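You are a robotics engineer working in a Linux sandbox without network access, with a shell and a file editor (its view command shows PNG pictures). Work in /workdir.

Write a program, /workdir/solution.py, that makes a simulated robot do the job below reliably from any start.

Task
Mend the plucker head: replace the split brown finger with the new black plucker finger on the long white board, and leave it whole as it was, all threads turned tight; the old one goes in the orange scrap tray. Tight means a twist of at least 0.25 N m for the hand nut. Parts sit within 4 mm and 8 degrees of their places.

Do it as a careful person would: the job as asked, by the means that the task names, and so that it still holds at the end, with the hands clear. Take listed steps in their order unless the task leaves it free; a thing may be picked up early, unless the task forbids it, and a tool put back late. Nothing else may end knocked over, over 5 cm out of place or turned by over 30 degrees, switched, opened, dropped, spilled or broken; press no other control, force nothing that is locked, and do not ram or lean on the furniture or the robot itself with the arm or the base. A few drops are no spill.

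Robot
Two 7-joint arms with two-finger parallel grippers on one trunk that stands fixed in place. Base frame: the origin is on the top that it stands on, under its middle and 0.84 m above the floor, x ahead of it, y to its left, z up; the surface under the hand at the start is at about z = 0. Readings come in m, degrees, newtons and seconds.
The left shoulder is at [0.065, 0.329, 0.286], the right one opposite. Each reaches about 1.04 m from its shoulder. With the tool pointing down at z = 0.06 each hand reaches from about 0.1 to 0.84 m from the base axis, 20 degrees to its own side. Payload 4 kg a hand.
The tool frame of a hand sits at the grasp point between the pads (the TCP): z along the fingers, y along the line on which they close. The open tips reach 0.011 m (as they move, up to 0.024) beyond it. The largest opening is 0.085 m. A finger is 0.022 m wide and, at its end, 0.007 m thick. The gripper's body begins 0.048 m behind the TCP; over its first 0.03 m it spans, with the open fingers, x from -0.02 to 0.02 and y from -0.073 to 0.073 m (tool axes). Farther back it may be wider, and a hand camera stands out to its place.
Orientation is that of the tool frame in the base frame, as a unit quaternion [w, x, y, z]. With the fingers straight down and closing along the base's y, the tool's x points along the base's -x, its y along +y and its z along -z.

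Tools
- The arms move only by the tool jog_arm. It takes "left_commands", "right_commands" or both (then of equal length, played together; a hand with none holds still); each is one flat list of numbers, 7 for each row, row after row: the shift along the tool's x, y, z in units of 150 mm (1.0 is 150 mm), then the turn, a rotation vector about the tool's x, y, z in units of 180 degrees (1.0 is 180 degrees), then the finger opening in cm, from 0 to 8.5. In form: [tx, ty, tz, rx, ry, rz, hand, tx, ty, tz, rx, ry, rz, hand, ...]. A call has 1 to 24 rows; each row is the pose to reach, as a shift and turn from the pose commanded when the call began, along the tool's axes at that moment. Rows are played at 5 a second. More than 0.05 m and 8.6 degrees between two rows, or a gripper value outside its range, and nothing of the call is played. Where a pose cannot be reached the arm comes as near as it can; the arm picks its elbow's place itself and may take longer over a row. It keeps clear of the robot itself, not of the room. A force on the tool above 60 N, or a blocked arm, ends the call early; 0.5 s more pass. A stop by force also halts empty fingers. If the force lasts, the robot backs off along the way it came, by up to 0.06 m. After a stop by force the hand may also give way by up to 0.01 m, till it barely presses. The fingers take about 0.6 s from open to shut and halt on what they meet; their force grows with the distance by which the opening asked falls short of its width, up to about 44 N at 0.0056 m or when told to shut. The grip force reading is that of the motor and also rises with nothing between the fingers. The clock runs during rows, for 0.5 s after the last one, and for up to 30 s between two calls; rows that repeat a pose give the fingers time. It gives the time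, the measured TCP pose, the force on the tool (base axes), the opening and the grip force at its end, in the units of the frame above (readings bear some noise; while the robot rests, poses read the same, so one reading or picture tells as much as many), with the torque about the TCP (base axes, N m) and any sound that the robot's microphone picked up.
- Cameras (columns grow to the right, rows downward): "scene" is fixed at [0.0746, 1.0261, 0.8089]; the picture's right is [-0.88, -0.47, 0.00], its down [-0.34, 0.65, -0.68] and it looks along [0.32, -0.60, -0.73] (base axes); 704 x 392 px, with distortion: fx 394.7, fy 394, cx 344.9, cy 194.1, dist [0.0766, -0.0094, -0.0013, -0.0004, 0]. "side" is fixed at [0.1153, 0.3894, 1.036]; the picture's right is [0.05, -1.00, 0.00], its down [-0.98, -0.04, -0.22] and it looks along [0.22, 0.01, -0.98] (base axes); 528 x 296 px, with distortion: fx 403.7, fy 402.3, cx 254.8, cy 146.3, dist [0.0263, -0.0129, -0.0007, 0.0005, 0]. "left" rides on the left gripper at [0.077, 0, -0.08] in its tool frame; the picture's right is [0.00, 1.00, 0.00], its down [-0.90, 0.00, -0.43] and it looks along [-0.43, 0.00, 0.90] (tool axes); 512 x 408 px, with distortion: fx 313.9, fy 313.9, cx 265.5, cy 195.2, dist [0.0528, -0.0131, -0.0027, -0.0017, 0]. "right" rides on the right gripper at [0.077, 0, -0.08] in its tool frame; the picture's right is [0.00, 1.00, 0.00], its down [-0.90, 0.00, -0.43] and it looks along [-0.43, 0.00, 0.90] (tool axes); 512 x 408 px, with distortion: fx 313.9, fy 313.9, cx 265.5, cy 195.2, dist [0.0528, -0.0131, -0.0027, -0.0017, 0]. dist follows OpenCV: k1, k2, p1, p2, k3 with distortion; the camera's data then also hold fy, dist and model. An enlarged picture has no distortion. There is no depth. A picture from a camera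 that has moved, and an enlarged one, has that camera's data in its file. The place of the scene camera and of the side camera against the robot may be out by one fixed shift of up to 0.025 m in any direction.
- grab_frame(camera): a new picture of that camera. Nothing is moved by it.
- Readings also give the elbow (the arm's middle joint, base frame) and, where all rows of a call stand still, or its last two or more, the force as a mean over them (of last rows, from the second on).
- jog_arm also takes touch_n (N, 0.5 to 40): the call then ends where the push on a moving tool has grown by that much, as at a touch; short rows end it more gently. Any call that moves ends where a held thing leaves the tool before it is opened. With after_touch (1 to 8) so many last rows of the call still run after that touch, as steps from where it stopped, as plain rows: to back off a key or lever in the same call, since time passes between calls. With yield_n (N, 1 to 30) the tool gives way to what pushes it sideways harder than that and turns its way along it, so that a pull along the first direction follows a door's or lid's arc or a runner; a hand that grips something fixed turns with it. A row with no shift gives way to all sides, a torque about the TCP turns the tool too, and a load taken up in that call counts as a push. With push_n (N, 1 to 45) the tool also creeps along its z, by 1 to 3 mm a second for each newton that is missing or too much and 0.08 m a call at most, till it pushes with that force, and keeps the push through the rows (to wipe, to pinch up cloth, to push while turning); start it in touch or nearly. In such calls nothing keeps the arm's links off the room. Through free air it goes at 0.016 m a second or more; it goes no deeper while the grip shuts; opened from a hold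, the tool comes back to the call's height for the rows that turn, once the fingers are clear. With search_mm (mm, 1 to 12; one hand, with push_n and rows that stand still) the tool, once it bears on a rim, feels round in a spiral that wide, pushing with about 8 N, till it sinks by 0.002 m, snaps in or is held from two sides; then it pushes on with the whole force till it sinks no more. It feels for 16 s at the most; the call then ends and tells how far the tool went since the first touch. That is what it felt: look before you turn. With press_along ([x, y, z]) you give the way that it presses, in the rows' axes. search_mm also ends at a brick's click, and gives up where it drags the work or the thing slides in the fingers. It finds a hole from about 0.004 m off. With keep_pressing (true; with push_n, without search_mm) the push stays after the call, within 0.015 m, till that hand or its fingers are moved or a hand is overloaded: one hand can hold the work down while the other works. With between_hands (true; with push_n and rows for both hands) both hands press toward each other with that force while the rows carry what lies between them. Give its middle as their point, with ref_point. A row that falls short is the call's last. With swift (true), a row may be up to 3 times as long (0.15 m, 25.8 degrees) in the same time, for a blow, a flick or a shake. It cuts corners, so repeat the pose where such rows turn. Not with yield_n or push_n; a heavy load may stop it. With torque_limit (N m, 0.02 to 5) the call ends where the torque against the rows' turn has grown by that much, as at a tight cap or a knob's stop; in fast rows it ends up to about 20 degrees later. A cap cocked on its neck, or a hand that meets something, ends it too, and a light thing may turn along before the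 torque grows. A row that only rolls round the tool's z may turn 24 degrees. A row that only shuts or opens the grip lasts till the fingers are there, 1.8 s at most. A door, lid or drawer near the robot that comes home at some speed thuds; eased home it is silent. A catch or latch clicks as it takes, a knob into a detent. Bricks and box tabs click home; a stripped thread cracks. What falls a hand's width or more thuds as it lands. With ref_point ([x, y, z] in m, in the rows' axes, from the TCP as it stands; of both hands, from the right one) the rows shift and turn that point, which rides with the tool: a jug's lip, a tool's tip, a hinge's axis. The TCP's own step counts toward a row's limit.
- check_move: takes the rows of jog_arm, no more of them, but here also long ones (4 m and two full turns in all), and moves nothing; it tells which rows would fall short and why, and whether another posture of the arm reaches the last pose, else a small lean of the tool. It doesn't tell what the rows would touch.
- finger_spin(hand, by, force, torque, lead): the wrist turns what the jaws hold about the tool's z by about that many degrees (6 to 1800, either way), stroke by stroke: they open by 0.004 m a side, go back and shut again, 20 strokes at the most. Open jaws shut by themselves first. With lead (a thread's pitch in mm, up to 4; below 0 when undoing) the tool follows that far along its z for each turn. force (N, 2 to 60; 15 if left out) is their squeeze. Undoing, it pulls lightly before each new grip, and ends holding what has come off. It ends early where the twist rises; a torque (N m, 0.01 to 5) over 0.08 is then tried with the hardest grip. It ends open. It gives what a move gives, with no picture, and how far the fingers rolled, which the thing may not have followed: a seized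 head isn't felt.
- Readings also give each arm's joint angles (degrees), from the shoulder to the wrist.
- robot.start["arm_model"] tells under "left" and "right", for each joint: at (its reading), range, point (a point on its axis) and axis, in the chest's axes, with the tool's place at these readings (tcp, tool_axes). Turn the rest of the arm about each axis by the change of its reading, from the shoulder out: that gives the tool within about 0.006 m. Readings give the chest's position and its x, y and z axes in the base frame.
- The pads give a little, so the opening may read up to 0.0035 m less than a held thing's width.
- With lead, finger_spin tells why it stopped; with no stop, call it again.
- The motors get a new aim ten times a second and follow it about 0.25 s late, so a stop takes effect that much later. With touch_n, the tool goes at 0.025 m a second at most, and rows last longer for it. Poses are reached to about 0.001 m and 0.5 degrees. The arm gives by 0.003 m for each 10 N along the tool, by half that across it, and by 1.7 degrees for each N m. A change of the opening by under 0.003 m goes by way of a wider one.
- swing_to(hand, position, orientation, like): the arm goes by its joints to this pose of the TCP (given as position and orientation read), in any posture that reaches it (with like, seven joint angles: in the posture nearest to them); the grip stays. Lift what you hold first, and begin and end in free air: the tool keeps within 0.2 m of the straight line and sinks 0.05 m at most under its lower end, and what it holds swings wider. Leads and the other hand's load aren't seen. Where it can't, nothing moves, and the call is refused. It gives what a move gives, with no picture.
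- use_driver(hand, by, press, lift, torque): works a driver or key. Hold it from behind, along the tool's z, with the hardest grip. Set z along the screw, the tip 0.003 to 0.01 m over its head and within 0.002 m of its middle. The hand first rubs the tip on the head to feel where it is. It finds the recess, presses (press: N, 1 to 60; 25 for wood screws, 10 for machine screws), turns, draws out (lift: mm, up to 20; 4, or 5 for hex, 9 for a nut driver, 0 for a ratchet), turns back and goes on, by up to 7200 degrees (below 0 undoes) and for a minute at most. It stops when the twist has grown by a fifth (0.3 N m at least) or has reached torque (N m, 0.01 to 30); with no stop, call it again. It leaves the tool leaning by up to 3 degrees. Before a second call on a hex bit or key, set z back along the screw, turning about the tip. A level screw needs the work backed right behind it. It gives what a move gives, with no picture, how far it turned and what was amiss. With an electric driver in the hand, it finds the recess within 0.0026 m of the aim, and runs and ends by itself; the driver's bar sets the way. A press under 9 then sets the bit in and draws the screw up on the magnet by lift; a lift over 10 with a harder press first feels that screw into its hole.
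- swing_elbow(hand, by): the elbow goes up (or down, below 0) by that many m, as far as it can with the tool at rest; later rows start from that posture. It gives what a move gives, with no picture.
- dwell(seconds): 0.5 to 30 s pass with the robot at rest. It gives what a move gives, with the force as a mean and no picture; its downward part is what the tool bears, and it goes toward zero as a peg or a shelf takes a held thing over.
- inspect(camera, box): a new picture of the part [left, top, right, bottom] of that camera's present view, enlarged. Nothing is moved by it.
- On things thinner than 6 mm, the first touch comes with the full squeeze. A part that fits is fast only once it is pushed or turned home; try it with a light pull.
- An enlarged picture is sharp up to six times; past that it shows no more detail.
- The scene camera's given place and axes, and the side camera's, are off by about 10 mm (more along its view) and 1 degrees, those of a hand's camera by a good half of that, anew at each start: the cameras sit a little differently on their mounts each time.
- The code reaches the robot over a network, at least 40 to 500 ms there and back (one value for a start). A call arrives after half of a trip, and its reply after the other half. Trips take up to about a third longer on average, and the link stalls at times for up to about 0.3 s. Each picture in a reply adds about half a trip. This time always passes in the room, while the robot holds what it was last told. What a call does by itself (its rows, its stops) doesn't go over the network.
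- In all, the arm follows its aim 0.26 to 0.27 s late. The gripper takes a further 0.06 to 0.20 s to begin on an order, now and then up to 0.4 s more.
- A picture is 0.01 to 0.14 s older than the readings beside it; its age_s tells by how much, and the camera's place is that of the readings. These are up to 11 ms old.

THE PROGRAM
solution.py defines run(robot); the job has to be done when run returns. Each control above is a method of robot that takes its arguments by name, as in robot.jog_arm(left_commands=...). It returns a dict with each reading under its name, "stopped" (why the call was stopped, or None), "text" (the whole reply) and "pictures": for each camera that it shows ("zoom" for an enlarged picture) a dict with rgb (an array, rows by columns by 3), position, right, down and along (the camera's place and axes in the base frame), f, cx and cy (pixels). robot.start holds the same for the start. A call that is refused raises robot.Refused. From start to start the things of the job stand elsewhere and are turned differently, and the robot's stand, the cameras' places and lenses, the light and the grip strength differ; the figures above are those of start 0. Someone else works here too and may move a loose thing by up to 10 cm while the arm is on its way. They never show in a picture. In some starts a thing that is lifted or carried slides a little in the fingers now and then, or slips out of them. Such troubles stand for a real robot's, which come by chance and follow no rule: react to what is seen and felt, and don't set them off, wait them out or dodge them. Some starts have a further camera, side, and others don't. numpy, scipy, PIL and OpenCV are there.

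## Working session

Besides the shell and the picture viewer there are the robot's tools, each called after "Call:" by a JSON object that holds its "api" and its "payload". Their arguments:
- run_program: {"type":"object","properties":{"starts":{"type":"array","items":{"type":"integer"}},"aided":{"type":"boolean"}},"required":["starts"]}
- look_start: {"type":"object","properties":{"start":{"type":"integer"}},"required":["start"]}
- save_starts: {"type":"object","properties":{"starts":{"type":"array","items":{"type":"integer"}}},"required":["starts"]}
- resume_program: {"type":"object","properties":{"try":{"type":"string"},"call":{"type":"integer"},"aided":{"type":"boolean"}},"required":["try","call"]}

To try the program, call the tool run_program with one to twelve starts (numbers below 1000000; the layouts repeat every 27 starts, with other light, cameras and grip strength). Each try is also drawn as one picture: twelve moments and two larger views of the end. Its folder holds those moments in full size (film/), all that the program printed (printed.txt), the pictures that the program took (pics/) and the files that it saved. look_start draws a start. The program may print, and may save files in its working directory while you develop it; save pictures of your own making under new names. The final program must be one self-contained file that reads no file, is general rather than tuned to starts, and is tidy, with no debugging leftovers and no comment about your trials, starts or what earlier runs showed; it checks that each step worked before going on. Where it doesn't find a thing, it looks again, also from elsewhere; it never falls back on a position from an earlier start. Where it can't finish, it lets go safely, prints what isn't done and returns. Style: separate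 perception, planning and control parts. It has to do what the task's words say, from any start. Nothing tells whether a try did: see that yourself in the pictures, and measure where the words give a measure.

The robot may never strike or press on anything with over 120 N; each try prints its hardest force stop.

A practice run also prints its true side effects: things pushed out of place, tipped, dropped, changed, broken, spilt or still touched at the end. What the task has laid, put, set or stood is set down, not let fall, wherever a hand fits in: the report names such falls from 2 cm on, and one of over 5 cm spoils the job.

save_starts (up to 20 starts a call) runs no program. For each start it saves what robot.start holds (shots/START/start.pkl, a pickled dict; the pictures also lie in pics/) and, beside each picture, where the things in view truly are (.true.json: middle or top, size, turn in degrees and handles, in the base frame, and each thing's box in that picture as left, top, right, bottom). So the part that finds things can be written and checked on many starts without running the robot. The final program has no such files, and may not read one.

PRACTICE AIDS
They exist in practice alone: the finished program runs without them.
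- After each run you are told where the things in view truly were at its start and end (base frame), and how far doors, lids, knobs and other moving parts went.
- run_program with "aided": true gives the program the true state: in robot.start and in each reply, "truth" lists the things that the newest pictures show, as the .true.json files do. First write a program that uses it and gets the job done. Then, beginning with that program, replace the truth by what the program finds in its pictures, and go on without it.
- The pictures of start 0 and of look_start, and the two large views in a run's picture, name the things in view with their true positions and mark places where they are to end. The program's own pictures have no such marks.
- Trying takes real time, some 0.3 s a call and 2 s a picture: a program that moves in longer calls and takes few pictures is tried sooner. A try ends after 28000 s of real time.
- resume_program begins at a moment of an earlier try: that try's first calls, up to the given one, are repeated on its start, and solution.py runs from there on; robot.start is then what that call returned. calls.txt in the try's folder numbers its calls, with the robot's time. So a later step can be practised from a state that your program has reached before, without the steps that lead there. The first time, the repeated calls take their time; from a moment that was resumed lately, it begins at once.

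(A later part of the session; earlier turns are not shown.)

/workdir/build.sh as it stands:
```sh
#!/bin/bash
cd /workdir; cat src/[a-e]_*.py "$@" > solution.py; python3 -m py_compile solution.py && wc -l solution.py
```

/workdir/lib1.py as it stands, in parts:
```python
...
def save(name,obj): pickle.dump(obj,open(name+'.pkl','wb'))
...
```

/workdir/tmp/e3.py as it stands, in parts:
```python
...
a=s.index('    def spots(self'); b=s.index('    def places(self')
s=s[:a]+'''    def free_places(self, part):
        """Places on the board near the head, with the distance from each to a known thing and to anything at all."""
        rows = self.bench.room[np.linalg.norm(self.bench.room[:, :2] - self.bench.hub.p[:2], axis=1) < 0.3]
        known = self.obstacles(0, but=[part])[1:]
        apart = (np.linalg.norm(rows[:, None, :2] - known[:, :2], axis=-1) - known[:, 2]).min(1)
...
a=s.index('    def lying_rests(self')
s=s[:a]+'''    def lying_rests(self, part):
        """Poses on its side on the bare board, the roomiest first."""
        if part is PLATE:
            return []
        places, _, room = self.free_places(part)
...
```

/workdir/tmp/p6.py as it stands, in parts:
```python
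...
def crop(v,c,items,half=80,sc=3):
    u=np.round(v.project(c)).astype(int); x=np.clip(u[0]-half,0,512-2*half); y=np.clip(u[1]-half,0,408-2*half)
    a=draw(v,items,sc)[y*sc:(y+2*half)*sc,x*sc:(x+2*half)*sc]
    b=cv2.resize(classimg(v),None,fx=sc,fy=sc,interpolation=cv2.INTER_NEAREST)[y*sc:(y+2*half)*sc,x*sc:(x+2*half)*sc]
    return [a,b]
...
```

```bash
cd /workdir && ./build.sh && awk 'length>120{print FILENAME": "FNR}' solution.py; python3 -m pyflakes solution.py 2>&1 | head; python3 - <<'E'
import ast,re,collections
src=open('solution.py').read(); t=ast.parse(src)
names=set()
for n in ast.walk(t):
    if isinstance(n,(ast.FunctionDef,ast.ClassDef)): names.add(n.name)
    if isinstance(n,ast.Name) and isinstance(n.ctx,ast.Store): names.add(n.id)
    if isinstance(n,ast.Attribute) and isinstance(n.ctx,ast.Store): names.add(n.attr)
    if isinstance(n,ast.arg): names.add(n.arg)
    if isinstance(n,ast.alias): names.add((n.asname or n.name).split('.')[-1])
for n in sorted(names):
    c=len(re.findall(r'\b'+re.escape(n)+r'\b',src))
    if c<2: print('unused',n)
E
grep -n '#' solution.py | grep -v '# ====' | cut -c1-170; wc solution.py
```

```text
1667 solution.py
python3.13: No module named pyflakes
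unused __matmul__
unused __post_init__
28:# Geometry: poses, the shapes of the parts and of the hand, and what is known of the bench
172:    width: float = 0.0      # between the pads
173:    pinches: tuple = ()     # where on its axis the pads may aim, best first
174:    backs: tuple = ()       # how far the TCP may stay behind that point, best first
175:    slant: int = 0          # the most that the tool may slant against its axis
176:    seat: float = 0.0       # height of its middle above the hub's underside when fitted
177:    entry: float = 0.0      # how far it slides down into that seat
178:    lying: int = 0          # its tilt when it lies on its side
179:    attitudes: list = ()    # ways that it may come to rest
186:            bite = np.abs(heading(angle)) @ [PAD_WIDTH / 2, tip_reach(self.width) - back, 0]    # past the axis
187:            fits = pinch >= 0 or abs(angle) >= 75    # its foot can only be taken from the side
220:# The hub's origin is the middle of its underside; its x axis points to the socket to be mended.
288:    board: np.ndarray = None    # map of where the board is bare but for the loose parts
289:    room: np.ndarray = None     # rows of x, y and the distance from there to the edge of that map
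344:# Perception: colour classes, outlines, and fitting the parts' shapes to them
349:GRID = np.dstack(np.mgrid[0.1:0.6:CELL, -0.1:1.0:CELL])     # places on the part of the counter in reach
381:    classes["brown"] = brown | dark & ~grown(~grown(brown, 5), 5)    # with the deep shade between its ribs
755:# Planning: what to do next, where to hold a part, and ways that the arm can go
758:JAW_GAP = 0.011             # how much wider than a part the jaws open
762:LID_THICKNESS = 0.009       # allowed for whatever may lie on the tray's rim
775:        return NEW, ASIDE    # stand it up while there is still room on the board
830:    ready: Posture      # the posture to swing into first, or None
831:    waypoints: list     # through free air
933:        self.missed = []    # tool poses at which a grasp has failed
1089:# Control: moving the arm, and the things it does by feel
1093:TIGHTENING_TORQUE = 0.45    # N m; the job asks for at least 0.25
1103:        self.load = None    # the part that should be in the jaws
1256:# The job: look, choose a step, do it, and look again
1260:MOST_SETBACKS = 6   # in a row
1268:        self.grip = None        # pose of the held part in the tool frame
1269:        self.last_seen = {}     # where to look first for a part whose pose is not known
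1271:    # ---- Getting about
1319:    # ---- Looking
1473:    # ---- Handling
1588:                return self.move_part(PLATE, ASIDE)    # carry it out from among the fingers
1602:    # ---- The whole
1653:            except (Setback, ValueError) as setback:    # the latter from a fit that had no pictures to work on
 1667  9131 78083 solution.py
```

Call:
{"api": "run_program", "payload": {"starts": [400,401,402,403,404,405,406,407,408,409,410,411]}}

```text
start 400: the program ran to its end; ended at 859 s after 295 calls; force stops 0; side effects: none; picture: runs/033_start400/film.png
truly, at the start (base frame, m): black plucker finger middle [0.396, 0.267, 0.064], turned -90.0 degrees; black plucker finger middle [0.433, 0.304, 0.064], turned -90.0 degrees; black plucker finger middle [0.433, 0.356, 0.064], turned -90.0 degrees; black plucker finger middle [0.396, 0.393, 0.064], turned -90.0 degrees; black plucker finger middle [0.344, 0.393, 0.064], turned -90.0 degrees; black plucker finger middle [0.218, 0.397, 0.049], turned -52.0 degrees; black plucker finger middle [0.307, 0.304, 0.064], turned -90.0 degrees; black plucker finger middle [0.344, 0.267, 0.064], turned -90.0 degrees; finger plate middle [0.37, 0.33, 0.069], turned -90.0 degrees; hand nut middle [0.37, 0.33, 0.1], turned -90.0 degrees; split brown finger middle [0.307, 0.356, 0.064], turned -90.0 degrees; plucker scrap top [0.34, 0.77, 0.018], turned -90.0 degrees; spray bottle trigger middle [0.613, 0.07, 0.225], turned to -0.0 degrees (shut 0.0, open 20.0); measuring jug middle [0.51, -0.07, 0.073], turned -90.0 degrees; spice jar middle [0.58, 0.37, 0.54], turned -90.0 degrees; spice jar middle [0.58, 0.27, 0.54], turned -90.0 degrees
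truly, at the end (base frame, m): black plucker finger middle [0.396, 0.267, 0.063], turned -90.0 degrees; black plucker finger middle [0.433, 0.304, 0.063], turned -90.0 degrees; black plucker finger middle [0.433, 0.356, 0.063], turned -90.0 degrees; black plucker finger middle [0.396, 0.393, 0.063], turned -90.0 degrees; black plucker finger middle [0.344, 0.393, 0.063], turned -90.0 degrees; black plucker finger middle [0.307, 0.357, 0.063], turned -27.0 degrees; black plucker finger middle [0.307, 0.304, 0.063], turned -90.0 degrees; black plucker finger middle [0.344, 0.267, 0.063], turned -90.0 degrees; finger plate middle [0.371, 0.331, 0.069], turned -90.0 degrees; hand nut middle [0.37, 0.33, 0.1], turned 51.0 degrees; split brown finger middle [0.382, 0.706, 0.053], turned 41.0 degrees; plucker scrap top [0.34, 0.77, 0.018], turned -90.0 degrees; plucker hub middle [0.37, 0.33, 0.061], turned -90.0 degrees; long white board middle [0.33, 0.47, 0.014], turned -90.0 degrees; steel pan middle [0.32, -0.27, 0.05], turned -90.0 degrees; plucker head leaflet middle [0.606, 0.398, 0.133], turned -91.0 degrees
truly, parts that move: spray bottle trigger turns from 0 (shut) to 20 (open) degrees: -0 at the start, -0 to -0 on the way, -0 at the end
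Putting the hand nut aside.
Putting the finger plate aside.
Putting the split finger in its place.
Putting the new finger in its place.
Putting the finger plate in its place.
Putting the hand nut in its place.
The plucker head is mended.

start 401: the program ran to its end; ended at 981 s after 374 calls; force stops 0; side effects: none; picture: runs/033_start401/film.png
truly, at the start (base frame, m): black plucker finger middle [0.396, 0.267, 0.064], turned -90.0 degrees; black plucker finger middle [0.433, 0.304, 0.064], turned -90.0 degrees; black plucker finger middle [0.433, 0.356, 0.064], turned -90.0 degrees; black plucker finger middle [0.396, 0.393, 0.064], turned -90.0 degrees; black plucker finger middle [0.344, 0.393, 0.064], turned -90.0 degrees; black plucker finger middle [0.274, 0.163, 0.049], turned 179.0 degrees; black plucker finger middle [0.307, 0.304, 0.064], turned -90.0 degrees; black plucker finger middle [0.344, 0.267, 0.064], turned -90.0 degrees; finger plate middle [0.37, 0.33, 0.069], turned -90.0 degrees; hand nut middle [0.37, 0.33, 0.1], turned -90.0 degrees; split brown finger middle [0.307, 0.356, 0.064], turned -90.0 degrees; plucker scrap top [0.34, 0.77, 0.018], turned -90.0 degrees; spray bottle trigger middle [0.613, 0.07, 0.225], turned to -0.0 degrees (shut 0.0, open 20.0); measuring jug middle [0.51, -0.07, 0.073], turned -90.0 degrees; food box middle [0.58, 0.0, 0.52], turned -90.0 degrees; orange scrap tray middle [0.34, 0.77, 0.032], turned -90.0 degrees
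truly, at the end (base frame, m): black plucker finger middle [0.396, 0.267, 0.063], turned -90.0 degrees; black plucker finger middle [0.433, 0.304, 0.063], turned -90.0 degrees; black plucker finger middle [0.433, 0.356, 0.063], turned -90.0 degrees; black plucker finger middle [0.396, 0.393, 0.063], turned -90.0 degrees; black plucker finger middle [0.344, 0.393, 0.063], turned -90.0 degrees; black plucker finger middle [0.308, 0.357, 0.063], turned -142.0 degrees; black plucker finger middle [0.307, 0.304, 0.063], turned -90.0 degrees; black plucker finger middle [0.344, 0.267, 0.063], turned -90.0 degrees; finger plate middle [0.37, 0.33, 0.069], turned -91.0 degrees; hand nut middle [0.37, 0.33, 0.1], turned 164.0 degrees; split brown finger middle [0.331, 0.764, 0.029], turned -60.0 degrees; plucker scrap top [0.342, 0.771, 0.018], turned -90.0 degrees; plucker hub middle [0.37, 0.33, 0.061], turned -90.0 degrees; long white board middle [0.33, 0.47, 0.014], turned -90.0 degrees; steel pan middle [0.32, -0.27, 0.05], turned -90.0 degrees; plucker head leaflet middle [0.598, 0.42, 0.133], turned -91.0 degrees
truly, parts that move: spray bottle trigger turns from 0 (shut) to 20 (open) degrees: -0 at the start, -0 to -0 on the way, -0 at the end
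Putting the hand nut aside.
Putting the finger plate aside.
Putting the split finger in its place.
Putting the new finger in its place.
Putting the finger plate in its place.
Putting the hand nut in its place.
Setback: the hand nut is not where it was.
Putting the hand nut in its place.
Putting the hand nut in its place.
The plucker head is mended.

start 402: the program ran to its end; ended at 832 s after 314 calls; force stops 0; side effects: none; picture: runs/033_start402/film.png
truly, at the start (base frame, m): black plucker finger middle [0.396, 0.267, 0.064], turned -90.0 degrees; black plucker finger middle [0.433, 0.304, 0.064], turned -90.0 degrees; black plucker finger middle [0.433, 0.356, 0.064], turned -90.0 degrees; black plucker finger middle [0.396, 0.393, 0.064], turned -90.0 degrees; black plucker finger middle [0.344, 0.393, 0.064], turned -90.0 degrees; black plucker finger middle [0.264, 0.192, 0.049], turned -85.0 degrees; black plucker finger middle [0.307, 0.304, 0.064], turned -90.0 degrees; black plucker finger middle [0.344, 0.267, 0.064], turned -90.0 degrees; finger plate middle [0.37, 0.33, 0.069], turned -90.0 degrees; hand nut middle [0.37, 0.33, 0.1], turned -90.0 degrees; split brown finger middle [0.307, 0.356, 0.064], turned -90.0 degrees; plucker scrap top [0.34, 0.77, 0.018], turned -90.0 degrees; spray bottle trigger middle [0.613, 0.07, 0.225], turned to -0.0 degrees (shut 0.0, open 20.0); food box middle [0.58, 0.0, 0.52], turned -90.0 degrees; measuring jug middle [0.51, -0.07, 0.073], turned -90.0 degrees; spice jar middle [0.58, 0.37, 0.54], turned -90.0 degrees
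truly, at the end (base frame, m): black plucker finger middle [0.396, 0.267, 0.063], turned -90.0 degrees; black plucker finger middle [0.433, 0.304, 0.063], turned -90.0 degrees; black plucker finger middle [0.433, 0.356, 0.063], turned -90.0 degrees; black plucker finger middle [0.396, 0.393, 0.063], turned -90.0 degrees; black plucker finger middle [0.344, 0.393, 0.063], turned -90.0 degrees; black plucker finger middle [0.307, 0.357, 0.063], turned -35.0 degrees; black plucker finger middle [0.307, 0.304, 0.063], turned -90.0 degrees; black plucker finger middle [0.344, 0.267, 0.063], turned -90.0 degrees; finger plate middle [0.371, 0.33, 0.069], turned -90.0 degrees; hand nut middle [0.37, 0.33, 0.1], turned 52.0 degrees; split brown finger middle [0.33, 0.763, 0.029], turned -62.0 degrees; plucker scrap top [0.34, 0.77, 0.018], turned -90.0 degrees; plucker hub middle [0.37, 0.33, 0.061], turned -90.0 degrees; long white board middle [0.33, 0.47, 0.014], turned -90.0 degrees; plucker head leaflet middle [0.598, 0.405, 0.133], turned -91.0 degrees; steel pan middle [0.32, -0.27, 0.05], turned -90.0 degrees
truly, parts that move: spray bottle trigger turns from 0 (shut) to 20 (open) degrees: -0 at the start, -0 to -0 on the way, -0 at the end
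Putting the hand nut aside.
Putting the finger plate aside.
Putting the split finger in its place.
Putting the new finger in its place.
Putting the finger plate in its place.
Putting the hand nut in its place.
The plucker head is mended.

start 403: the program ran to its end; ended at 910 s after 309 calls; force stops 0; side effects: none; picture: runs/033_start403/film.png
truly, at the start (base frame, m): black plucker finger middle [0.396, 0.267, 0.064], turned -90.0 degrees; black plucker finger middle [0.433, 0.304, 0.064], turned -90.0 degrees; black plucker finger middle [0.433, 0.356, 0.064], turned -90.0 degrees; black plucker finger middle [0.396, 0.393, 0.064], turned -90.0 degrees; black plucker finger middle [0.344, 0.393, 0.064], turned -90.0 degrees; black plucker finger middle [0.219, 0.318, 0.049], turned -135.0 degrees; black plucker finger middle [0.307, 0.304, 0.064], turned -90.0 degrees; black plucker finger middle [0.344, 0.267, 0.064], turned -90.0 degrees; finger plate middle [0.37, 0.33, 0.069], turned -90.0 degrees; hand nut middle [0.37, 0.33, 0.1], turned -90.0 degrees; split brown finger middle [0.307, 0.356, 0.064], turned -90.0 degrees; plucker scrap top [0.34, 0.77, 0.018], turned -90.0 degrees; spray bottle trigger middle [0.613, 0.07, 0.225], turned to -0.0 degrees (shut 0.0, open 20.0); measuring jug middle [0.51, -0.07, 0.073], turned -90.0 degrees; spray bottle middle [0.65, 0.07, 0.135], turned 0.0 degrees; tomato middle [0.36, -0.19, 0.03], turned 40.0 degrees
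truly, at the end (base frame, m): black plucker finger middle [0.396, 0.267, 0.063], turned -90.0 degrees; black plucker finger middle [0.432, 0.304, 0.063], turned -90.0 degrees; black plucker finger middle [0.433, 0.356, 0.063], turned -90.0 degrees; black plucker finger middle [0.396, 0.393, 0.063], turned -90.0 degrees; black plucker finger middle [0.344, 0.393, 0.063], turned -90.0 degrees; black plucker finger middle [0.307, 0.356, 0.063], turned -78.0 degrees; black plucker finger middle [0.307, 0.304, 0.063], turned -90.0 degrees; black plucker finger middle [0.344, 0.267, 0.063], turned -90.0 degrees; finger plate middle [0.371, 0.33, 0.069], turned -91.0 degrees; hand nut middle [0.37, 0.33, 0.1], turned -131.0 degrees; split brown finger middle [0.328, 0.762, 0.029], turned -61.0 degrees; plucker scrap top [0.341, 0.771, 0.018], turned -90.0 degrees; plucker hub middle [0.37, 0.33, 0.061], turned -90.0 degrees; long white board middle [0.33, 0.47, 0.014], turned -90.0 degrees; steel pan middle [0.32, -0.27, 0.05], turned -90.0 degrees; tomato middle [0.27, -0.27, 0.029], turned 80.0 degrees
truly, parts that move: spray bottle trigger turns from 0 (shut) to 20 (open) degrees: -0 at the start, -0 to -0 on the way, -0 at the end
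Putting the hand nut aside.
Putting the finger plate aside.
Putting the split finger in its place.
Putting the new finger in its place.
Putting the finger plate in its place.
Putting the hand nut in its place.
The plucker head is mended.

start 404: the program ran to its end; ended at 994 s after 306 calls; force stops 0; side effects: none; picture: runs/033_start404/film.png
truly, at the start (base frame, m): black plucker finger middle [0.396, 0.267, 0.064], turned -90.0 degrees; black plucker finger middle [0.433, 0.304, 0.064], turned -90.0 degrees; black plucker finger middle [0.433, 0.356, 0.064], turned -90.0 degrees; black plucker finger middle [0.396, 0.393, 0.064], turned -90.0 degrees; black plucker finger middle [0.344, 0.393, 0.064], turned -90.0 degrees; black plucker finger middle [0.273, 0.454, 0.049], turned 174.0 degrees; black plucker finger middle [0.307, 0.304, 0.064], turned -90.0 degrees; black plucker finger middle [0.344, 0.267, 0.064], turned -90.0 degrees; finger plate middle [0.37, 0.33, 0.069], turned -90.0 degrees; hand nut middle [0.37, 0.33, 0.1], turned -90.0 degrees; split brown finger middle [0.307, 0.356, 0.064], turned -90.0 degrees; plucker scrap top [0.34, 0.77, 0.018], turned -90.0 degrees; spray bottle trigger middle [0.613, 0.07, 0.225], turned to -0.0 degrees (shut 0.0, open 20.0); spice jar middle [0.58, 0.27, 0.54], turned -90.0 degrees; plucker hub middle [0.37, 0.33, 0.061], turned -90.0 degrees; measuring jug middle [0.51, -0.07, 0.073], turned -90.0 degrees
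truly, at the end (base frame, m): black plucker finger middle [0.396, 0.267, 0.063], turned -90.0 degrees; black plucker finger middle [0.433, 0.304, 0.063], turned -90.0 degrees; black plucker finger middle [0.433, 0.356, 0.063], turned -90.0 degrees; black plucker finger middle [0.396, 0.393, 0.063], turned -90.0 degrees; black plucker finger middle [0.344, 0.393, 0.063], turned -90.0 degrees; black plucker finger middle [0.308, 0.356, 0.063], turned 150.0 degrees; black plucker finger middle [0.307, 0.304, 0.063], turned -90.0 degrees; black plucker finger middle [0.344, 0.267, 0.063], turned -90.0 degrees; finger plate middle [0.37, 0.33, 0.069], turned -90.0 degrees; hand nut middle [0.37, 0.33, 0.1], turned 56.0 degrees; split brown finger middle [0.332, 0.766, 0.029], turned -61.0 degrees; plucker scrap top [0.342, 0.772, 0.018], turned -90.0 degrees; plucker hub middle [0.37, 0.33, 0.061], turned -90.0 degrees; long white board middle [0.33, 0.47, 0.014], turned -90.0 degrees; plucker head leaflet middle [0.604, 0.421, 0.133], turned -90.0 degrees; steel pan middle [0.32, -0.27, 0.05], turned -90.0 degrees
truly, parts that move: spray bottle trigger turns from 0 (shut) to 20 (open) degrees: -0 at the start, -0 to -0 on the way, -0 at the end
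Putting the hand nut aside.
Putting the finger plate aside.
Putting the split finger in its place.
Putting the new finger in its place.
Putting the finger plate in its place.
Putting the hand nut in its place.
The plucker head is mended.

start 405: the program ran to its end; ended at 991 s after 356 calls; force stops 0; side effects: none; picture: runs/033_start405/film.png
truly, at the start (base frame, m): black plucker finger middle [0.396, 0.267, 0.064], turned -90.0 degrees; black plucker finger middle [0.433, 0.304, 0.064], turned -90.0 degrees; black plucker finger middle [0.433, 0.356, 0.064], turned -90.0 degrees; black plucker finger middle [0.396, 0.393, 0.064], turned -90.0 degrees; black plucker finger middle [0.344, 0.393, 0.064], turned -90.0 degrees; black plucker finger middle [0.299, 0.186, 0.049], turned -97.0 degrees; black plucker finger middle [0.307, 0.304, 0.064], turned -90.0 degrees; black plucker finger middle [0.344, 0.267, 0.064], turned -90.0 degrees; finger plate middle [0.37, 0.33, 0.069], turned -90.0 degrees; hand nut middle [0.37, 0.33, 0.1], turned -90.0 degrees; split brown finger middle [0.307, 0.356, 0.064], turned -90.0 degrees; plucker scrap top [0.34, 0.77, 0.018], turned -90.0 degrees; measuring jug middle [0.51, -0.07, 0.073], turned -90.0 degrees; spray bottle middle [0.65, 0.07, 0.135], turned 0.0 degrees; tomato middle [0.36, -0.19, 0.03], turned 40.0 degrees; lid middle [0.66, -0.1, 0.228], turned -90.0 degrees
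truly, at the end (base frame, m): black plucker finger middle [0.396, 0.267, 0.063], turned -90.0 degrees; black plucker finger middle [0.433, 0.304, 0.063], turned -90.0 degrees; black plucker finger middle [0.433, 0.356, 0.063], turned -90.0 degrees; black plucker finger middle [0.396, 0.393, 0.063], turned -90.0 degrees; black plucker finger middle [0.344, 0.393, 0.063], turned -90.0 degrees; black plucker finger middle [0.307, 0.355, 0.063], turned -56.0 degrees; black plucker finger middle [0.307, 0.304, 0.063], turned -90.0 degrees; black plucker finger middle [0.344, 0.267, 0.063], turned -90.0 degrees; finger plate middle [0.37, 0.331, 0.069], turned -90.0 degrees; hand nut middle [0.37, 0.33, 0.1], turned -56.0 degrees; split brown finger middle [0.329, 0.761, 0.029], turned -61.0 degrees; plucker scrap top [0.34, 0.77, 0.018], turned -90.0 degrees; plucker hub middle [0.37, 0.33, 0.061], turned -90.0 degrees; long white board middle [0.33, 0.47, 0.014], turned -90.0 degrees; steel pan middle [0.32, -0.27, 0.05], turned -90.0 degrees; plucker head leaflet middle [0.606, 0.407, 0.133], turned -91.0 degrees
Putting the hand nut aside.
Setback: the hand nut slipped out of the jaws.
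Putting the hand nut aside.
Putting the finger plate aside.
Putting the split finger in its place.
Putting the new finger in its place.
Putting the finger plate in its place.
Putting the hand nut in its place.
Setback: the hand nut is not where it was.
Putting the hand nut in its place.
The plucker head is mended.

start 406: the program ran to its end; ended at 858 s after 306 calls; force stops 0; side effects: none; picture: runs/033_start406/film.png
truly, at the start (base frame, m): black plucker finger middle [0.396, 0.267, 0.064], turned -90.0 degrees; black plucker finger middle [0.433, 0.304, 0.064], turned -90.0 degrees; black plucker finger middle [0.433, 0.356, 0.064], turned -90.0 degrees; black plucker finger middle [0.396, 0.393, 0.064], turned -90.0 degrees; black plucker finger middle [0.344, 0.393, 0.064], turned -90.0 degrees; black plucker finger middle [0.477, 0.182, 0.049], turned 72.0 degrees; black plucker finger middle [0.307, 0.304, 0.064], turned -90.0 degrees; black plucker finger middle [0.344, 0.267, 0.064], turned -90.0 degrees; finger plate middle [0.37, 0.33, 0.069], turned -90.0 degrees; hand nut middle [0.37, 0.33, 0.1], turned -90.0 degrees; split brown finger middle [0.307, 0.356, 0.064], turned -90.0 degrees; plucker scrap top [0.34, 0.77, 0.018], turned -90.0 degrees; spray bottle trigger middle [0.613, 0.07, 0.225], turned to -0.0 degrees (shut 0.0, open 20.0); spice jar middle [0.58, 0.37, 0.54], turned -90.0 degrees; measuring jug middle [0.51, -0.07, 0.073], turned -90.0 degrees; lid middle [0.66, -0.1, 0.228], turned -90.0 degrees
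truly, at the end (base frame, m): black plucker finger middle [0.396, 0.267, 0.063], turned -90.0 degrees; black plucker finger middle [0.433, 0.304, 0.063], turned -90.0 degrees; black plucker finger middle [0.433, 0.356, 0.063], turned -90.0 degrees; black plucker finger middle [0.396, 0.393, 0.063], turned -90.0 degrees; black plucker finger middle [0.344, 0.393, 0.063], turned -90.0 degrees; black plucker finger middle [0.307, 0.357, 0.063], turned 164.0 degrees; black plucker finger middle [0.307, 0.304, 0.063], turned -90.0 degrees; black plucker finger middle [0.344, 0.267, 0.063], turned -90.0 degrees; finger plate middle [0.369, 0.331, 0.069], turned -90.0 degrees; hand nut middle [0.37, 0.33, 0.1], turned 47.0 degrees; split brown finger middle [0.33, 0.763, 0.028], turned -61.0 degrees; plucker scrap top [0.341, 0.771, 0.018], turned -90.0 degrees; plucker hub middle [0.37, 0.33, 0.061], turned -90.0 degrees; long white board middle [0.33, 0.47, 0.014], turned -90.0 degrees; plucker head leaflet middle [0.607, 0.433, 0.133], turned -91.0 degrees; steel pan middle [0.32, -0.27, 0.05], turned -90.0 degrees
truly, parts that move: spray bottle trigger turns from 0 (shut) to 20 (open) degrees: -0 at the start, -0 to -0 on the way, -0 at the end
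Putting the hand nut aside.
Putting the finger plate aside.
Putting the split finger in its place.
Putting the new finger in its place.
Putting the finger plate in its place.
Putting the hand nut in its place.
The plucker head is mended.

start 407: the program ran to its end; ended at 856 s after 313 calls; force stops 0; side effects: none; picture: runs/033_start407/film.png
truly, at the start (base frame, m): black plucker finger middle [0.396, 0.267, 0.064], turned -90.0 degrees; black plucker finger middle [0.433, 0.304, 0.064], turned -90.0 degrees; black plucker finger middle [0.433, 0.356, 0.064], turned -90.0 degrees; black plucker finger middle [0.396, 0.393, 0.064], turned -90.0 degrees; black plucker finger middle [0.344, 0.393, 0.064], turned -90.0 degrees; black plucker finger middle [0.299, 0.181, 0.049], turned 40.0 degrees; black plucker finger middle [0.307, 0.304, 0.064], turned -90.0 degrees; black plucker finger middle [0.344, 0.267, 0.064], turned -90.0 degrees; finger plate middle [0.37, 0.33, 0.069], turned -90.0 degrees; hand nut middle [0.37, 0.33, 0.1], turned -90.0 degrees; split brown finger middle [0.307, 0.356, 0.064], turned -90.0 degrees; plucker scrap top [0.34, 0.77, 0.018], turned -90.0 degrees; measuring jug middle [0.51, -0.07, 0.073], turned -90.0 degrees; spice jar middle [0.58, 0.37, 0.54], turned -90.0 degrees; food box middle [0.58, 0.0, 0.52], turned -90.0 degrees; spice jar middle [0.58, 0.27, 0.54], turned -90.0 degrees
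truly, at the end (base frame, m): black plucker finger middle [0.396, 0.267, 0.063], turned -90.0 degrees; black plucker finger middle [0.433, 0.304, 0.063], turned -90.0 degrees; black plucker finger middle [0.433, 0.356, 0.063], turned -91.0 degrees; black plucker finger middle [0.396, 0.393, 0.063], turned -90.0 degrees; black plucker finger middle [0.344, 0.393, 0.063], turned -90.0 degrees; black plucker finger middle [0.307, 0.356, 0.063], turned 79.0 degrees; black plucker finger middle [0.307, 0.304, 0.063], turned -90.0 degrees; black plucker finger middle [0.344, 0.267, 0.063], turned -90.0 degrees; finger plate middle [0.37, 0.331, 0.069], turned -90.0 degrees; hand nut middle [0.37, 0.33, 0.1], turned 48.0 degrees; split brown finger middle [0.33, 0.763, 0.029], turned -61.0 degrees; plucker scrap top [0.34, 0.77, 0.018], turned -90.0 degrees; plucker hub middle [0.37, 0.33, 0.061], turned -90.0 degrees; long white board middle [0.33, 0.47, 0.014], turned -90.0 degrees; plucker head leaflet middle [0.597, 0.415, 0.133], turned -91.0 degrees; steel pan middle [0.32, -0.27, 0.05], turned -90.0 degrees
Putting the hand nut aside.
Putting the finger plate aside.
Putting the split finger in its place.
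Putting the new finger in its place.
Putting the finger plate in its place.
Putting the hand nut in its place.
The plucker head is mended.

start 408: the program ran to its end; ended at 922 s after 304 calls; force stops 0; side effects: none; picture: runs/033_start408/film.png
truly, at the start (base frame, m): black plucker finger middle [0.396, 0.267, 0.064], turned -90.0 degrees; black plucker finger middle [0.433, 0.304, 0.064], turned -90.0 degrees; black plucker finger middle [0.433, 0.356, 0.064], turned -90.0 degrees; black plucker finger middle [0.396, 0.393, 0.064], turned -90.0 degrees; black plucker finger middle [0.344, 0.393, 0.064], turned -90.0 degrees; black plucker finger middle [0.414, 0.153, 0.049], turned 100.0 degrees; black plucker finger middle [0.307, 0.304, 0.064], turned -90.0 degrees; black plucker finger middle [0.344, 0.267, 0.064], turned -90.0 degrees; finger plate middle [0.37, 0.33, 0.069], turned -90.0 degrees; hand nut middle [0.37, 0.33, 0.1], turned -90.0 degrees; split brown finger middle [0.307, 0.356, 0.064], turned -90.0 degrees; plucker scrap top [0.34, 0.77, 0.018], turned -90.0 degrees; spray bottle trigger middle [0.613, 0.07, 0.225], turned to -0.0 degrees (shut 0.0, open 20.0); measuring jug middle [0.51, -0.07, 0.073], turned -90.0 degrees; spice jar middle [0.58, 0.37, 0.54], turned -90.0 degrees; food box middle [0.58, 0.0, 0.52], turned -90.0 degrees
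truly, at the end (base frame, m): black plucker finger middle [0.396, 0.267, 0.063], turned -90.0 degrees; black plucker finger middle [0.433, 0.304, 0.063], turned -90.0 degrees; black plucker finger middle [0.433, 0.356, 0.063], turned -90.0 degrees; black plucker finger middle [0.396, 0.393, 0.063], turned -90.0 degrees; black plucker finger middle [0.344, 0.393, 0.063], turned -90.0 degrees; black plucker finger middle [0.307, 0.356, 0.063], turned -86.0 degrees; black plucker finger middle [0.307, 0.304, 0.063], turned -90.0 degrees; black plucker finger middle [0.344, 0.267, 0.063], turned -90.0 degrees; finger plate middle [0.37, 0.331, 0.069], turned -90.0 degrees; hand nut middle [0.37, 0.33, 0.1], turned 42.0 degrees; split brown finger middle [0.331, 0.763, 0.029], turned -60.0 degrees; plucker scrap top [0.341, 0.771, 0.018], turned -90.0 degrees; plucker hub middle [0.37, 0.33, 0.061], turned -90.0 degrees; long white board middle [0.33, 0.47, 0.014], turned -90.0 degrees; steel pan middle [0.32, -0.27, 0.05], turned -90.0 degrees; tomato middle [0.27, -0.27, 0.029], turned 80.0 degrees
truly, parts that move: spray bottle trigger turns from 0 (shut) to 20 (open) degrees: -0 at the start, -0 to -0 on the way, -0 at the end
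Putting the hand nut aside.
Putting the finger plate aside.
Putting the split finger in its place.
Putting the new finger in its place.
Putting the finger plate in its place.
Putting the hand nut in its place.
The plucker head is mended.

start 409: the program ran to its end; ended at 964 s after 307 calls; force stops 0; side effects: none; picture: runs/033_start409/film.png
truly, at the start (base frame, m): black plucker finger middle [0.396, 0.267, 0.064], turned -90.0 degrees; black plucker finger middle [0.433, 0.304, 0.064], turned -90.0 degrees; black plucker finger middle [0.433, 0.356, 0.064], turned -90.0 degrees; black plucker finger middle [0.396, 0.393, 0.064], turned -90.0 degrees; black plucker finger middle [0.344, 0.393, 0.064], turned -90.0 degrees; black plucker finger middle [0.463, 0.184, 0.049], turned -96.0 degrees; black plucker finger middle [0.307, 0.304, 0.064], turned -90.0 degrees; black plucker finger middle [0.344, 0.267, 0.064], turned -90.0 degrees; finger plate middle [0.37, 0.33, 0.069], turned -90.0 degrees; hand nut middle [0.37, 0.33, 0.1], turned -90.0 degrees; split brown finger middle [0.307, 0.356, 0.064], turned -90.0 degrees; plucker scrap top [0.34, 0.77, 0.018], turned -90.0 degrees; food box middle [0.58, 0.0, 0.52], turned -90.0 degrees; spray bottle trigger middle [0.613, 0.07, 0.225], turned to -0.0 degrees (shut 0.0, open 20.0); lid middle [0.58, 0.0, 0.549], turned -90.0 degrees; spice jar middle [0.58, 0.37, 0.54], turned -90.0 degrees
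truly, at the end (base frame, m): black plucker finger middle [0.396, 0.268, 0.063], turned -90.0 degrees; black plucker finger middle [0.433, 0.304, 0.063], turned -90.0 degrees; black plucker finger middle [0.433, 0.356, 0.063], turned -90.0 degrees; black plucker finger middle [0.396, 0.393, 0.063], turned -90.0 degrees; black plucker finger middle [0.344, 0.393, 0.063], turned -90.0 degrees; black plucker finger middle [0.308, 0.356, 0.063], turned 140.0 degrees; black plucker finger middle [0.307, 0.304, 0.063], turned -90.0 degrees; black plucker finger middle [0.344, 0.267, 0.063], turned -90.0 degrees; finger plate middle [0.37, 0.331, 0.069], turned -90.0 degrees; hand nut middle [0.37, 0.33, 0.1], turned 55.0 degrees; split brown finger middle [0.329, 0.768, 0.029], turned -59.0 degrees; plucker scrap top [0.341, 0.771, 0.018], turned -90.0 degrees; plucker hub middle [0.37, 0.33, 0.061], turned -90.0 degrees; long white board middle [0.33, 0.47, 0.014], turned -90.0 degrees; plucker head leaflet middle [0.601, 0.421, 0.133], turned -91.0 degrees; steel pan middle [0.32, -0.27, 0.05], turned -90.0 degrees
truly, parts that move: spray bottle trigger turns from 0 (shut) to 20 (open) degrees: -0 at the start, -0 to -0 on the way, -0 at the end
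Putting the hand nut aside.
Putting the finger plate aside.
Putting the split finger in its place.
Putting the new finger in its place.
Putting the finger plate in its place.
Putting the hand nut in its place.
The plucker head is mended.

start 410: the program ran to its end; ended at 859 s after 314 calls; force stops 0; side effects: none; picture: runs/033_start410/film.png
truly, at the start (base frame, m): black plucker finger middle [0.396, 0.267, 0.064], turned -90.0 degrees; black plucker finger middle [0.433, 0.304, 0.064], turned -90.0 degrees; black plucker finger middle [0.433, 0.356, 0.064], turned -90.0 degrees; black plucker finger middle [0.396, 0.393, 0.064], turned -90.0 degrees; black plucker finger middle [0.344, 0.393, 0.064], turned -90.0 degrees; black plucker finger middle [0.429, 0.091, 0.049], turned -129.0 degrees; black plucker finger middle [0.307, 0.304, 0.064], turned -90.0 degrees; black plucker finger middle [0.344, 0.267, 0.064], turned -90.0 degrees; finger plate middle [0.37, 0.33, 0.069], turned -90.0 degrees; hand nut middle [0.37, 0.33, 0.1], turned -90.0 degrees; split brown finger middle [0.307, 0.356, 0.064], turned -90.0 degrees; plucker scrap top [0.34, 0.77, 0.018], turned -90.0 degrees; spray bottle trigger middle [0.613, 0.07, 0.225], turned to -0.0 degrees (shut 0.0, open 20.0); food box middle [0.58, 0.0, 0.52], turned -90.0 degrees; measuring jug middle [0.51, -0.07, 0.073], turned -90.0 degrees; plucker hub middle [0.37, 0.33, 0.061], turned -90.0 degrees
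truly, at the end (base frame, m): black plucker finger middle [0.396, 0.267, 0.063], turned -90.0 degrees; black plucker finger middle [0.433, 0.304, 0.063], turned -90.0 degrees; black plucker finger middle [0.433, 0.356, 0.063], turned -90.0 degrees; black plucker finger middle [0.396, 0.393, 0.063], turned -90.0 degrees; black plucker finger middle [0.344, 0.393, 0.063], turned -90.0 degrees; black plucker finger middle [0.308, 0.356, 0.063], turned 60.0 degrees; black plucker finger middle [0.307, 0.304, 0.063], turned -90.0 degrees; black plucker finger middle [0.344, 0.267, 0.063], turned -90.0 degrees; finger plate middle [0.371, 0.33, 0.069], turned -90.0 degrees; hand nut middle [0.37, 0.33, 0.1], turned 51.0 degrees; split brown finger middle [0.331, 0.761, 0.029], turned -60.0 degrees; plucker scrap top [0.34, 0.77, 0.018], turned -90.0 degrees; plucker hub middle [0.37, 0.33, 0.061], turned -90.0 degrees; long white board middle [0.33, 0.47, 0.014], turned -90.0 degrees; steel pan middle [0.32, -0.27, 0.05], turned -90.0 degrees; plucker head leaflet middle [0.6, 0.417, 0.133], turned -90.0 degrees
truly, parts that move: spray bottle trigger turns from 0 (shut) to 20 (open) degrees: -0 at the start, -0 to -0 on the way, -0 at the end
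Putting the hand nut aside.
Putting the finger plate aside.
Putting the split finger in its place.
Putting the new finger in its place.
Putting the finger plate in its place.
Putting the hand nut in its place.
The plucker head is mended.

start 411: the program ran to its end; ended at 802 s after 286 calls; force stops 0; side effects: none; picture: runs/033_start411/film.png
truly, at the start (base frame, m): black plucker finger middle [0.396, 0.267, 0.064], turned -90.0 degrees; black plucker finger middle [0.433, 0.304, 0.064], turned -90.0 degrees; black plucker finger middle [0.433, 0.356, 0.064], turned -90.0 degrees; black plucker finger middle [0.396, 0.393, 0.064], turned -90.0 degrees; black plucker finger middle [0.344, 0.393, 0.064], turned -90.0 degrees; black plucker finger middle [0.299, 0.185, 0.049], turned 93.0 degrees; black plucker finger middle [0.307, 0.304, 0.064], turned -90.0 degrees; black plucker finger middle [0.344, 0.267, 0.064], turned -90.0 degrees; finger plate middle [0.37, 0.33, 0.069], turned -90.0 degrees; hand nut middle [0.37, 0.33, 0.1], turned -90.0 degrees; split brown finger middle [0.307, 0.356, 0.064], turned -90.0 degrees; plucker scrap top [0.34, 0.77, 0.018], turned -90.0 degrees; spray bottle trigger middle [0.613, 0.07, 0.225], turned to -0.0 degrees (shut 0.0, open 20.0); spice jar middle [0.58, 0.37, 0.54], turned -90.0 degrees; measuring jug middle [0.51, -0.07, 0.073], turned -90.0 degrees; spice jar middle [0.58, 0.27, 0.54], turned -90.0 degrees
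truly, at the end (base frame, m): black plucker finger middle [0.396, 0.267, 0.063], turned -90.0 degrees; black plucker finger middle [0.433, 0.304, 0.063], turned -90.0 degrees; black plucker finger middle [0.433, 0.356, 0.063], turned -90.0 degrees; black plucker finger middle [0.396, 0.393, 0.063], turned -90.0 degrees; black plucker finger middle [0.344, 0.393, 0.063], turned -90.0 degrees; black plucker finger middle [0.308, 0.356, 0.063], turned 132.0 degrees; black plucker finger middle [0.307, 0.304, 0.063], turned -90.0 degrees; black plucker finger middle [0.344, 0.267, 0.063], turned -90.0 degrees; finger plate middle [0.369, 0.331, 0.069], turned -90.0 degrees; hand nut middle [0.37, 0.33, 0.1], turned 65.0 degrees; split brown finger middle [0.332, 0.762, 0.029], turned -61.0 degrees; plucker scrap top [0.342, 0.772, 0.018], turned -90.0 degrees; plucker hub middle [0.37, 0.33, 0.061], turned -90.0 degrees; long white board middle [0.33, 0.47, 0.014], turned -90.0 degrees; plucker head leaflet middle [0.601, 0.384, 0.133], turned -90.0 degrees; steel pan middle [0.32, -0.27, 0.05], turned -90.0 degrees
truly, parts that move: spray bottle trigger turns from 0 (shut) to 20 (open) degrees: -0 at the start, -0 to -0 on the way, -0 at the end
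Putting the hand nut aside.
Putting the finger plate aside.
Putting the split finger in its place.
Putting the new finger in its place.
Putting the finger plate in its place.
Putting the hand nut in its place.
The plucker head is mended.
```

```bash
cd /workdir && cp -r src old/src_033 && cp solution.py old/solution_033.py && ls runs/033_start401 && grep -n 'finger_spin' runs/033_start401/calls.txt | cut -c1-260; for d in runs/033_*; do echo $d $(grep finger_spin $d/calls.txt | tail -1 | cut -c1-240); done
```

```text
calls.txt
film
film.png
pics
printed.txt
solution.py
33:33 123.0 s finger_spin
36:36 198.4 s finger_spin
39:39 270.9 s finger_spin
348:348 792.9 s finger_spin
349:349 854.0 s finger_spin
350:350 914.7 s finger_spin
351:351 944.2 s finger_spin
runs/033_start400 272 818.3 s finger_spin
runs/033_start401 351 944.2 s finger_spin
runs/033_start402 289 793.7 s finger_spin
runs/033_start403 287 873.4 s finger_spin
runs/033_start404 285 953.1 s finger_spin
runs/033_start405 333 946.6 s finger_spin
runs/033_start406 283 821.7 s finger_spin
runs/033_start407 291 822.1 s finger_spin
runs/033_start408 281 882.2 s finger_spin
runs/033_start409 285 920.3 s finger_spin
runs/033_start410 292 823.5 s finger_spin
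runs/033_start411 264 766.5 s finger_spin
```

View /workdir/runs/033_start401/film.png

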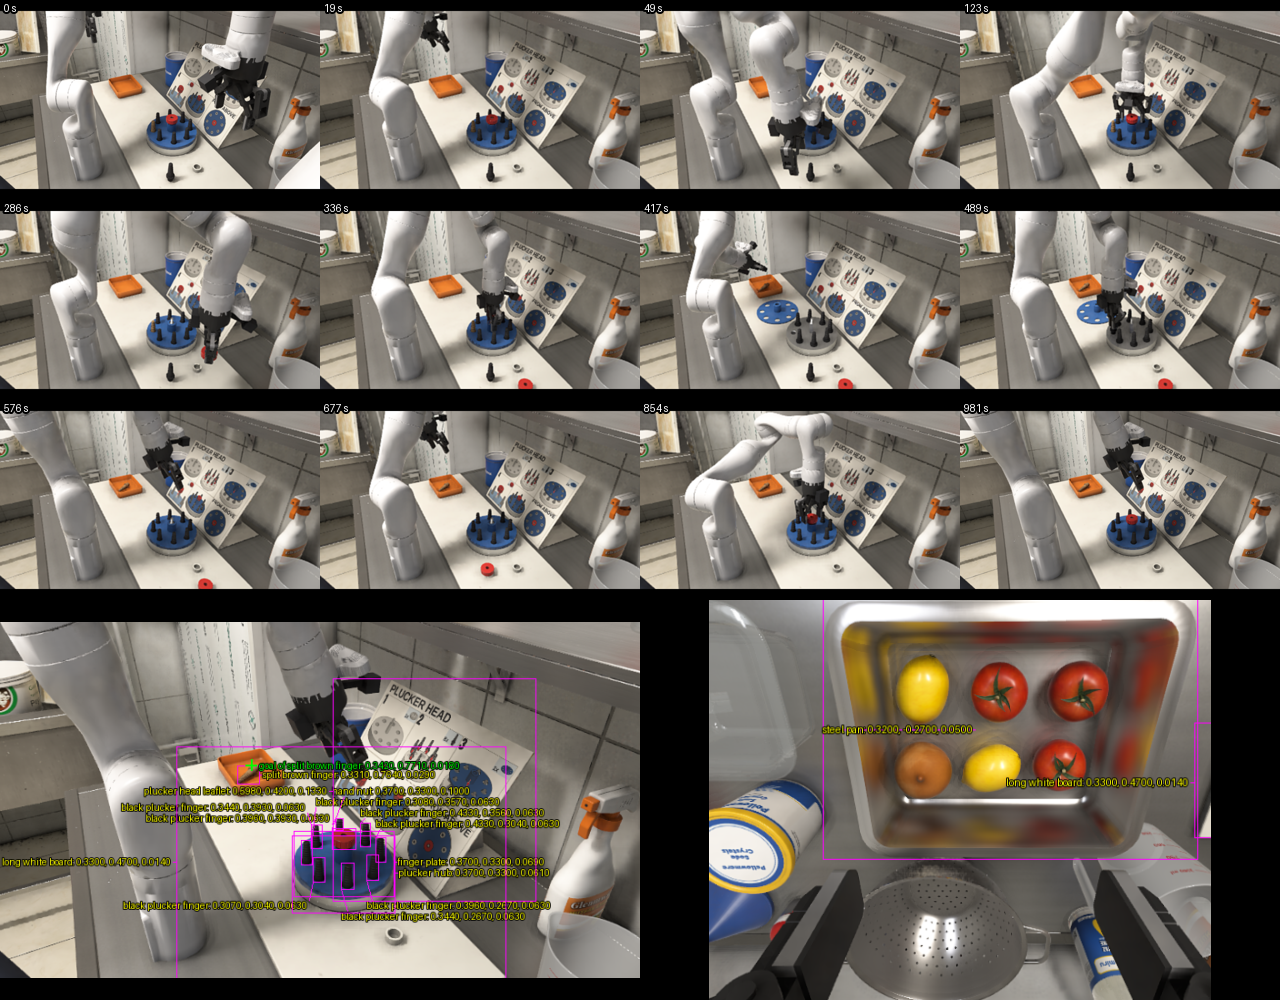

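```bash
cd /workdir && ls runs/033_start401/film | head -20; cat > tmp/ends.py <<'E'
import sys,glob,os
from PIL import Image, ImageDraw
runs=sorted(glob.glob('runs/'+sys.argv[1]+'_*'))
W,H=420,236
S=Image.new('RGB',(W*3,H*((len(runs)+2)//3)))
for i,r in enumerate(runs):
    fs=sorted(f for f in glob.glob(r+'/film/*') if f.endswith(('.png','.jpg')))
    im=Image.open(fs[11] if len(fs)>11 else fs[-1]).convert('RGB'); w,h=im.size
    im=im.crop((int(w*.2),int(h*.25),int(w*.8),int(h*.85))).resize((W,H),Image.LANCZOS)
    ImageDraw.Draw(im).text((4,4),os.path.basename(r),fill=(255,255,0))
    S.paste(im,(W*(i%3),H*(i//3)))
S.save('tmp/a.png')
E
python3 tmp/ends.py 033
```

```text
00_0s.png
01_19s.png
02_49s.png
03_123s.png
04_286s.png
05_336s.png
06_417s.png
07_489s.png
08_576s.png
09_677s.png
10_854s.png
11_981s.png
```

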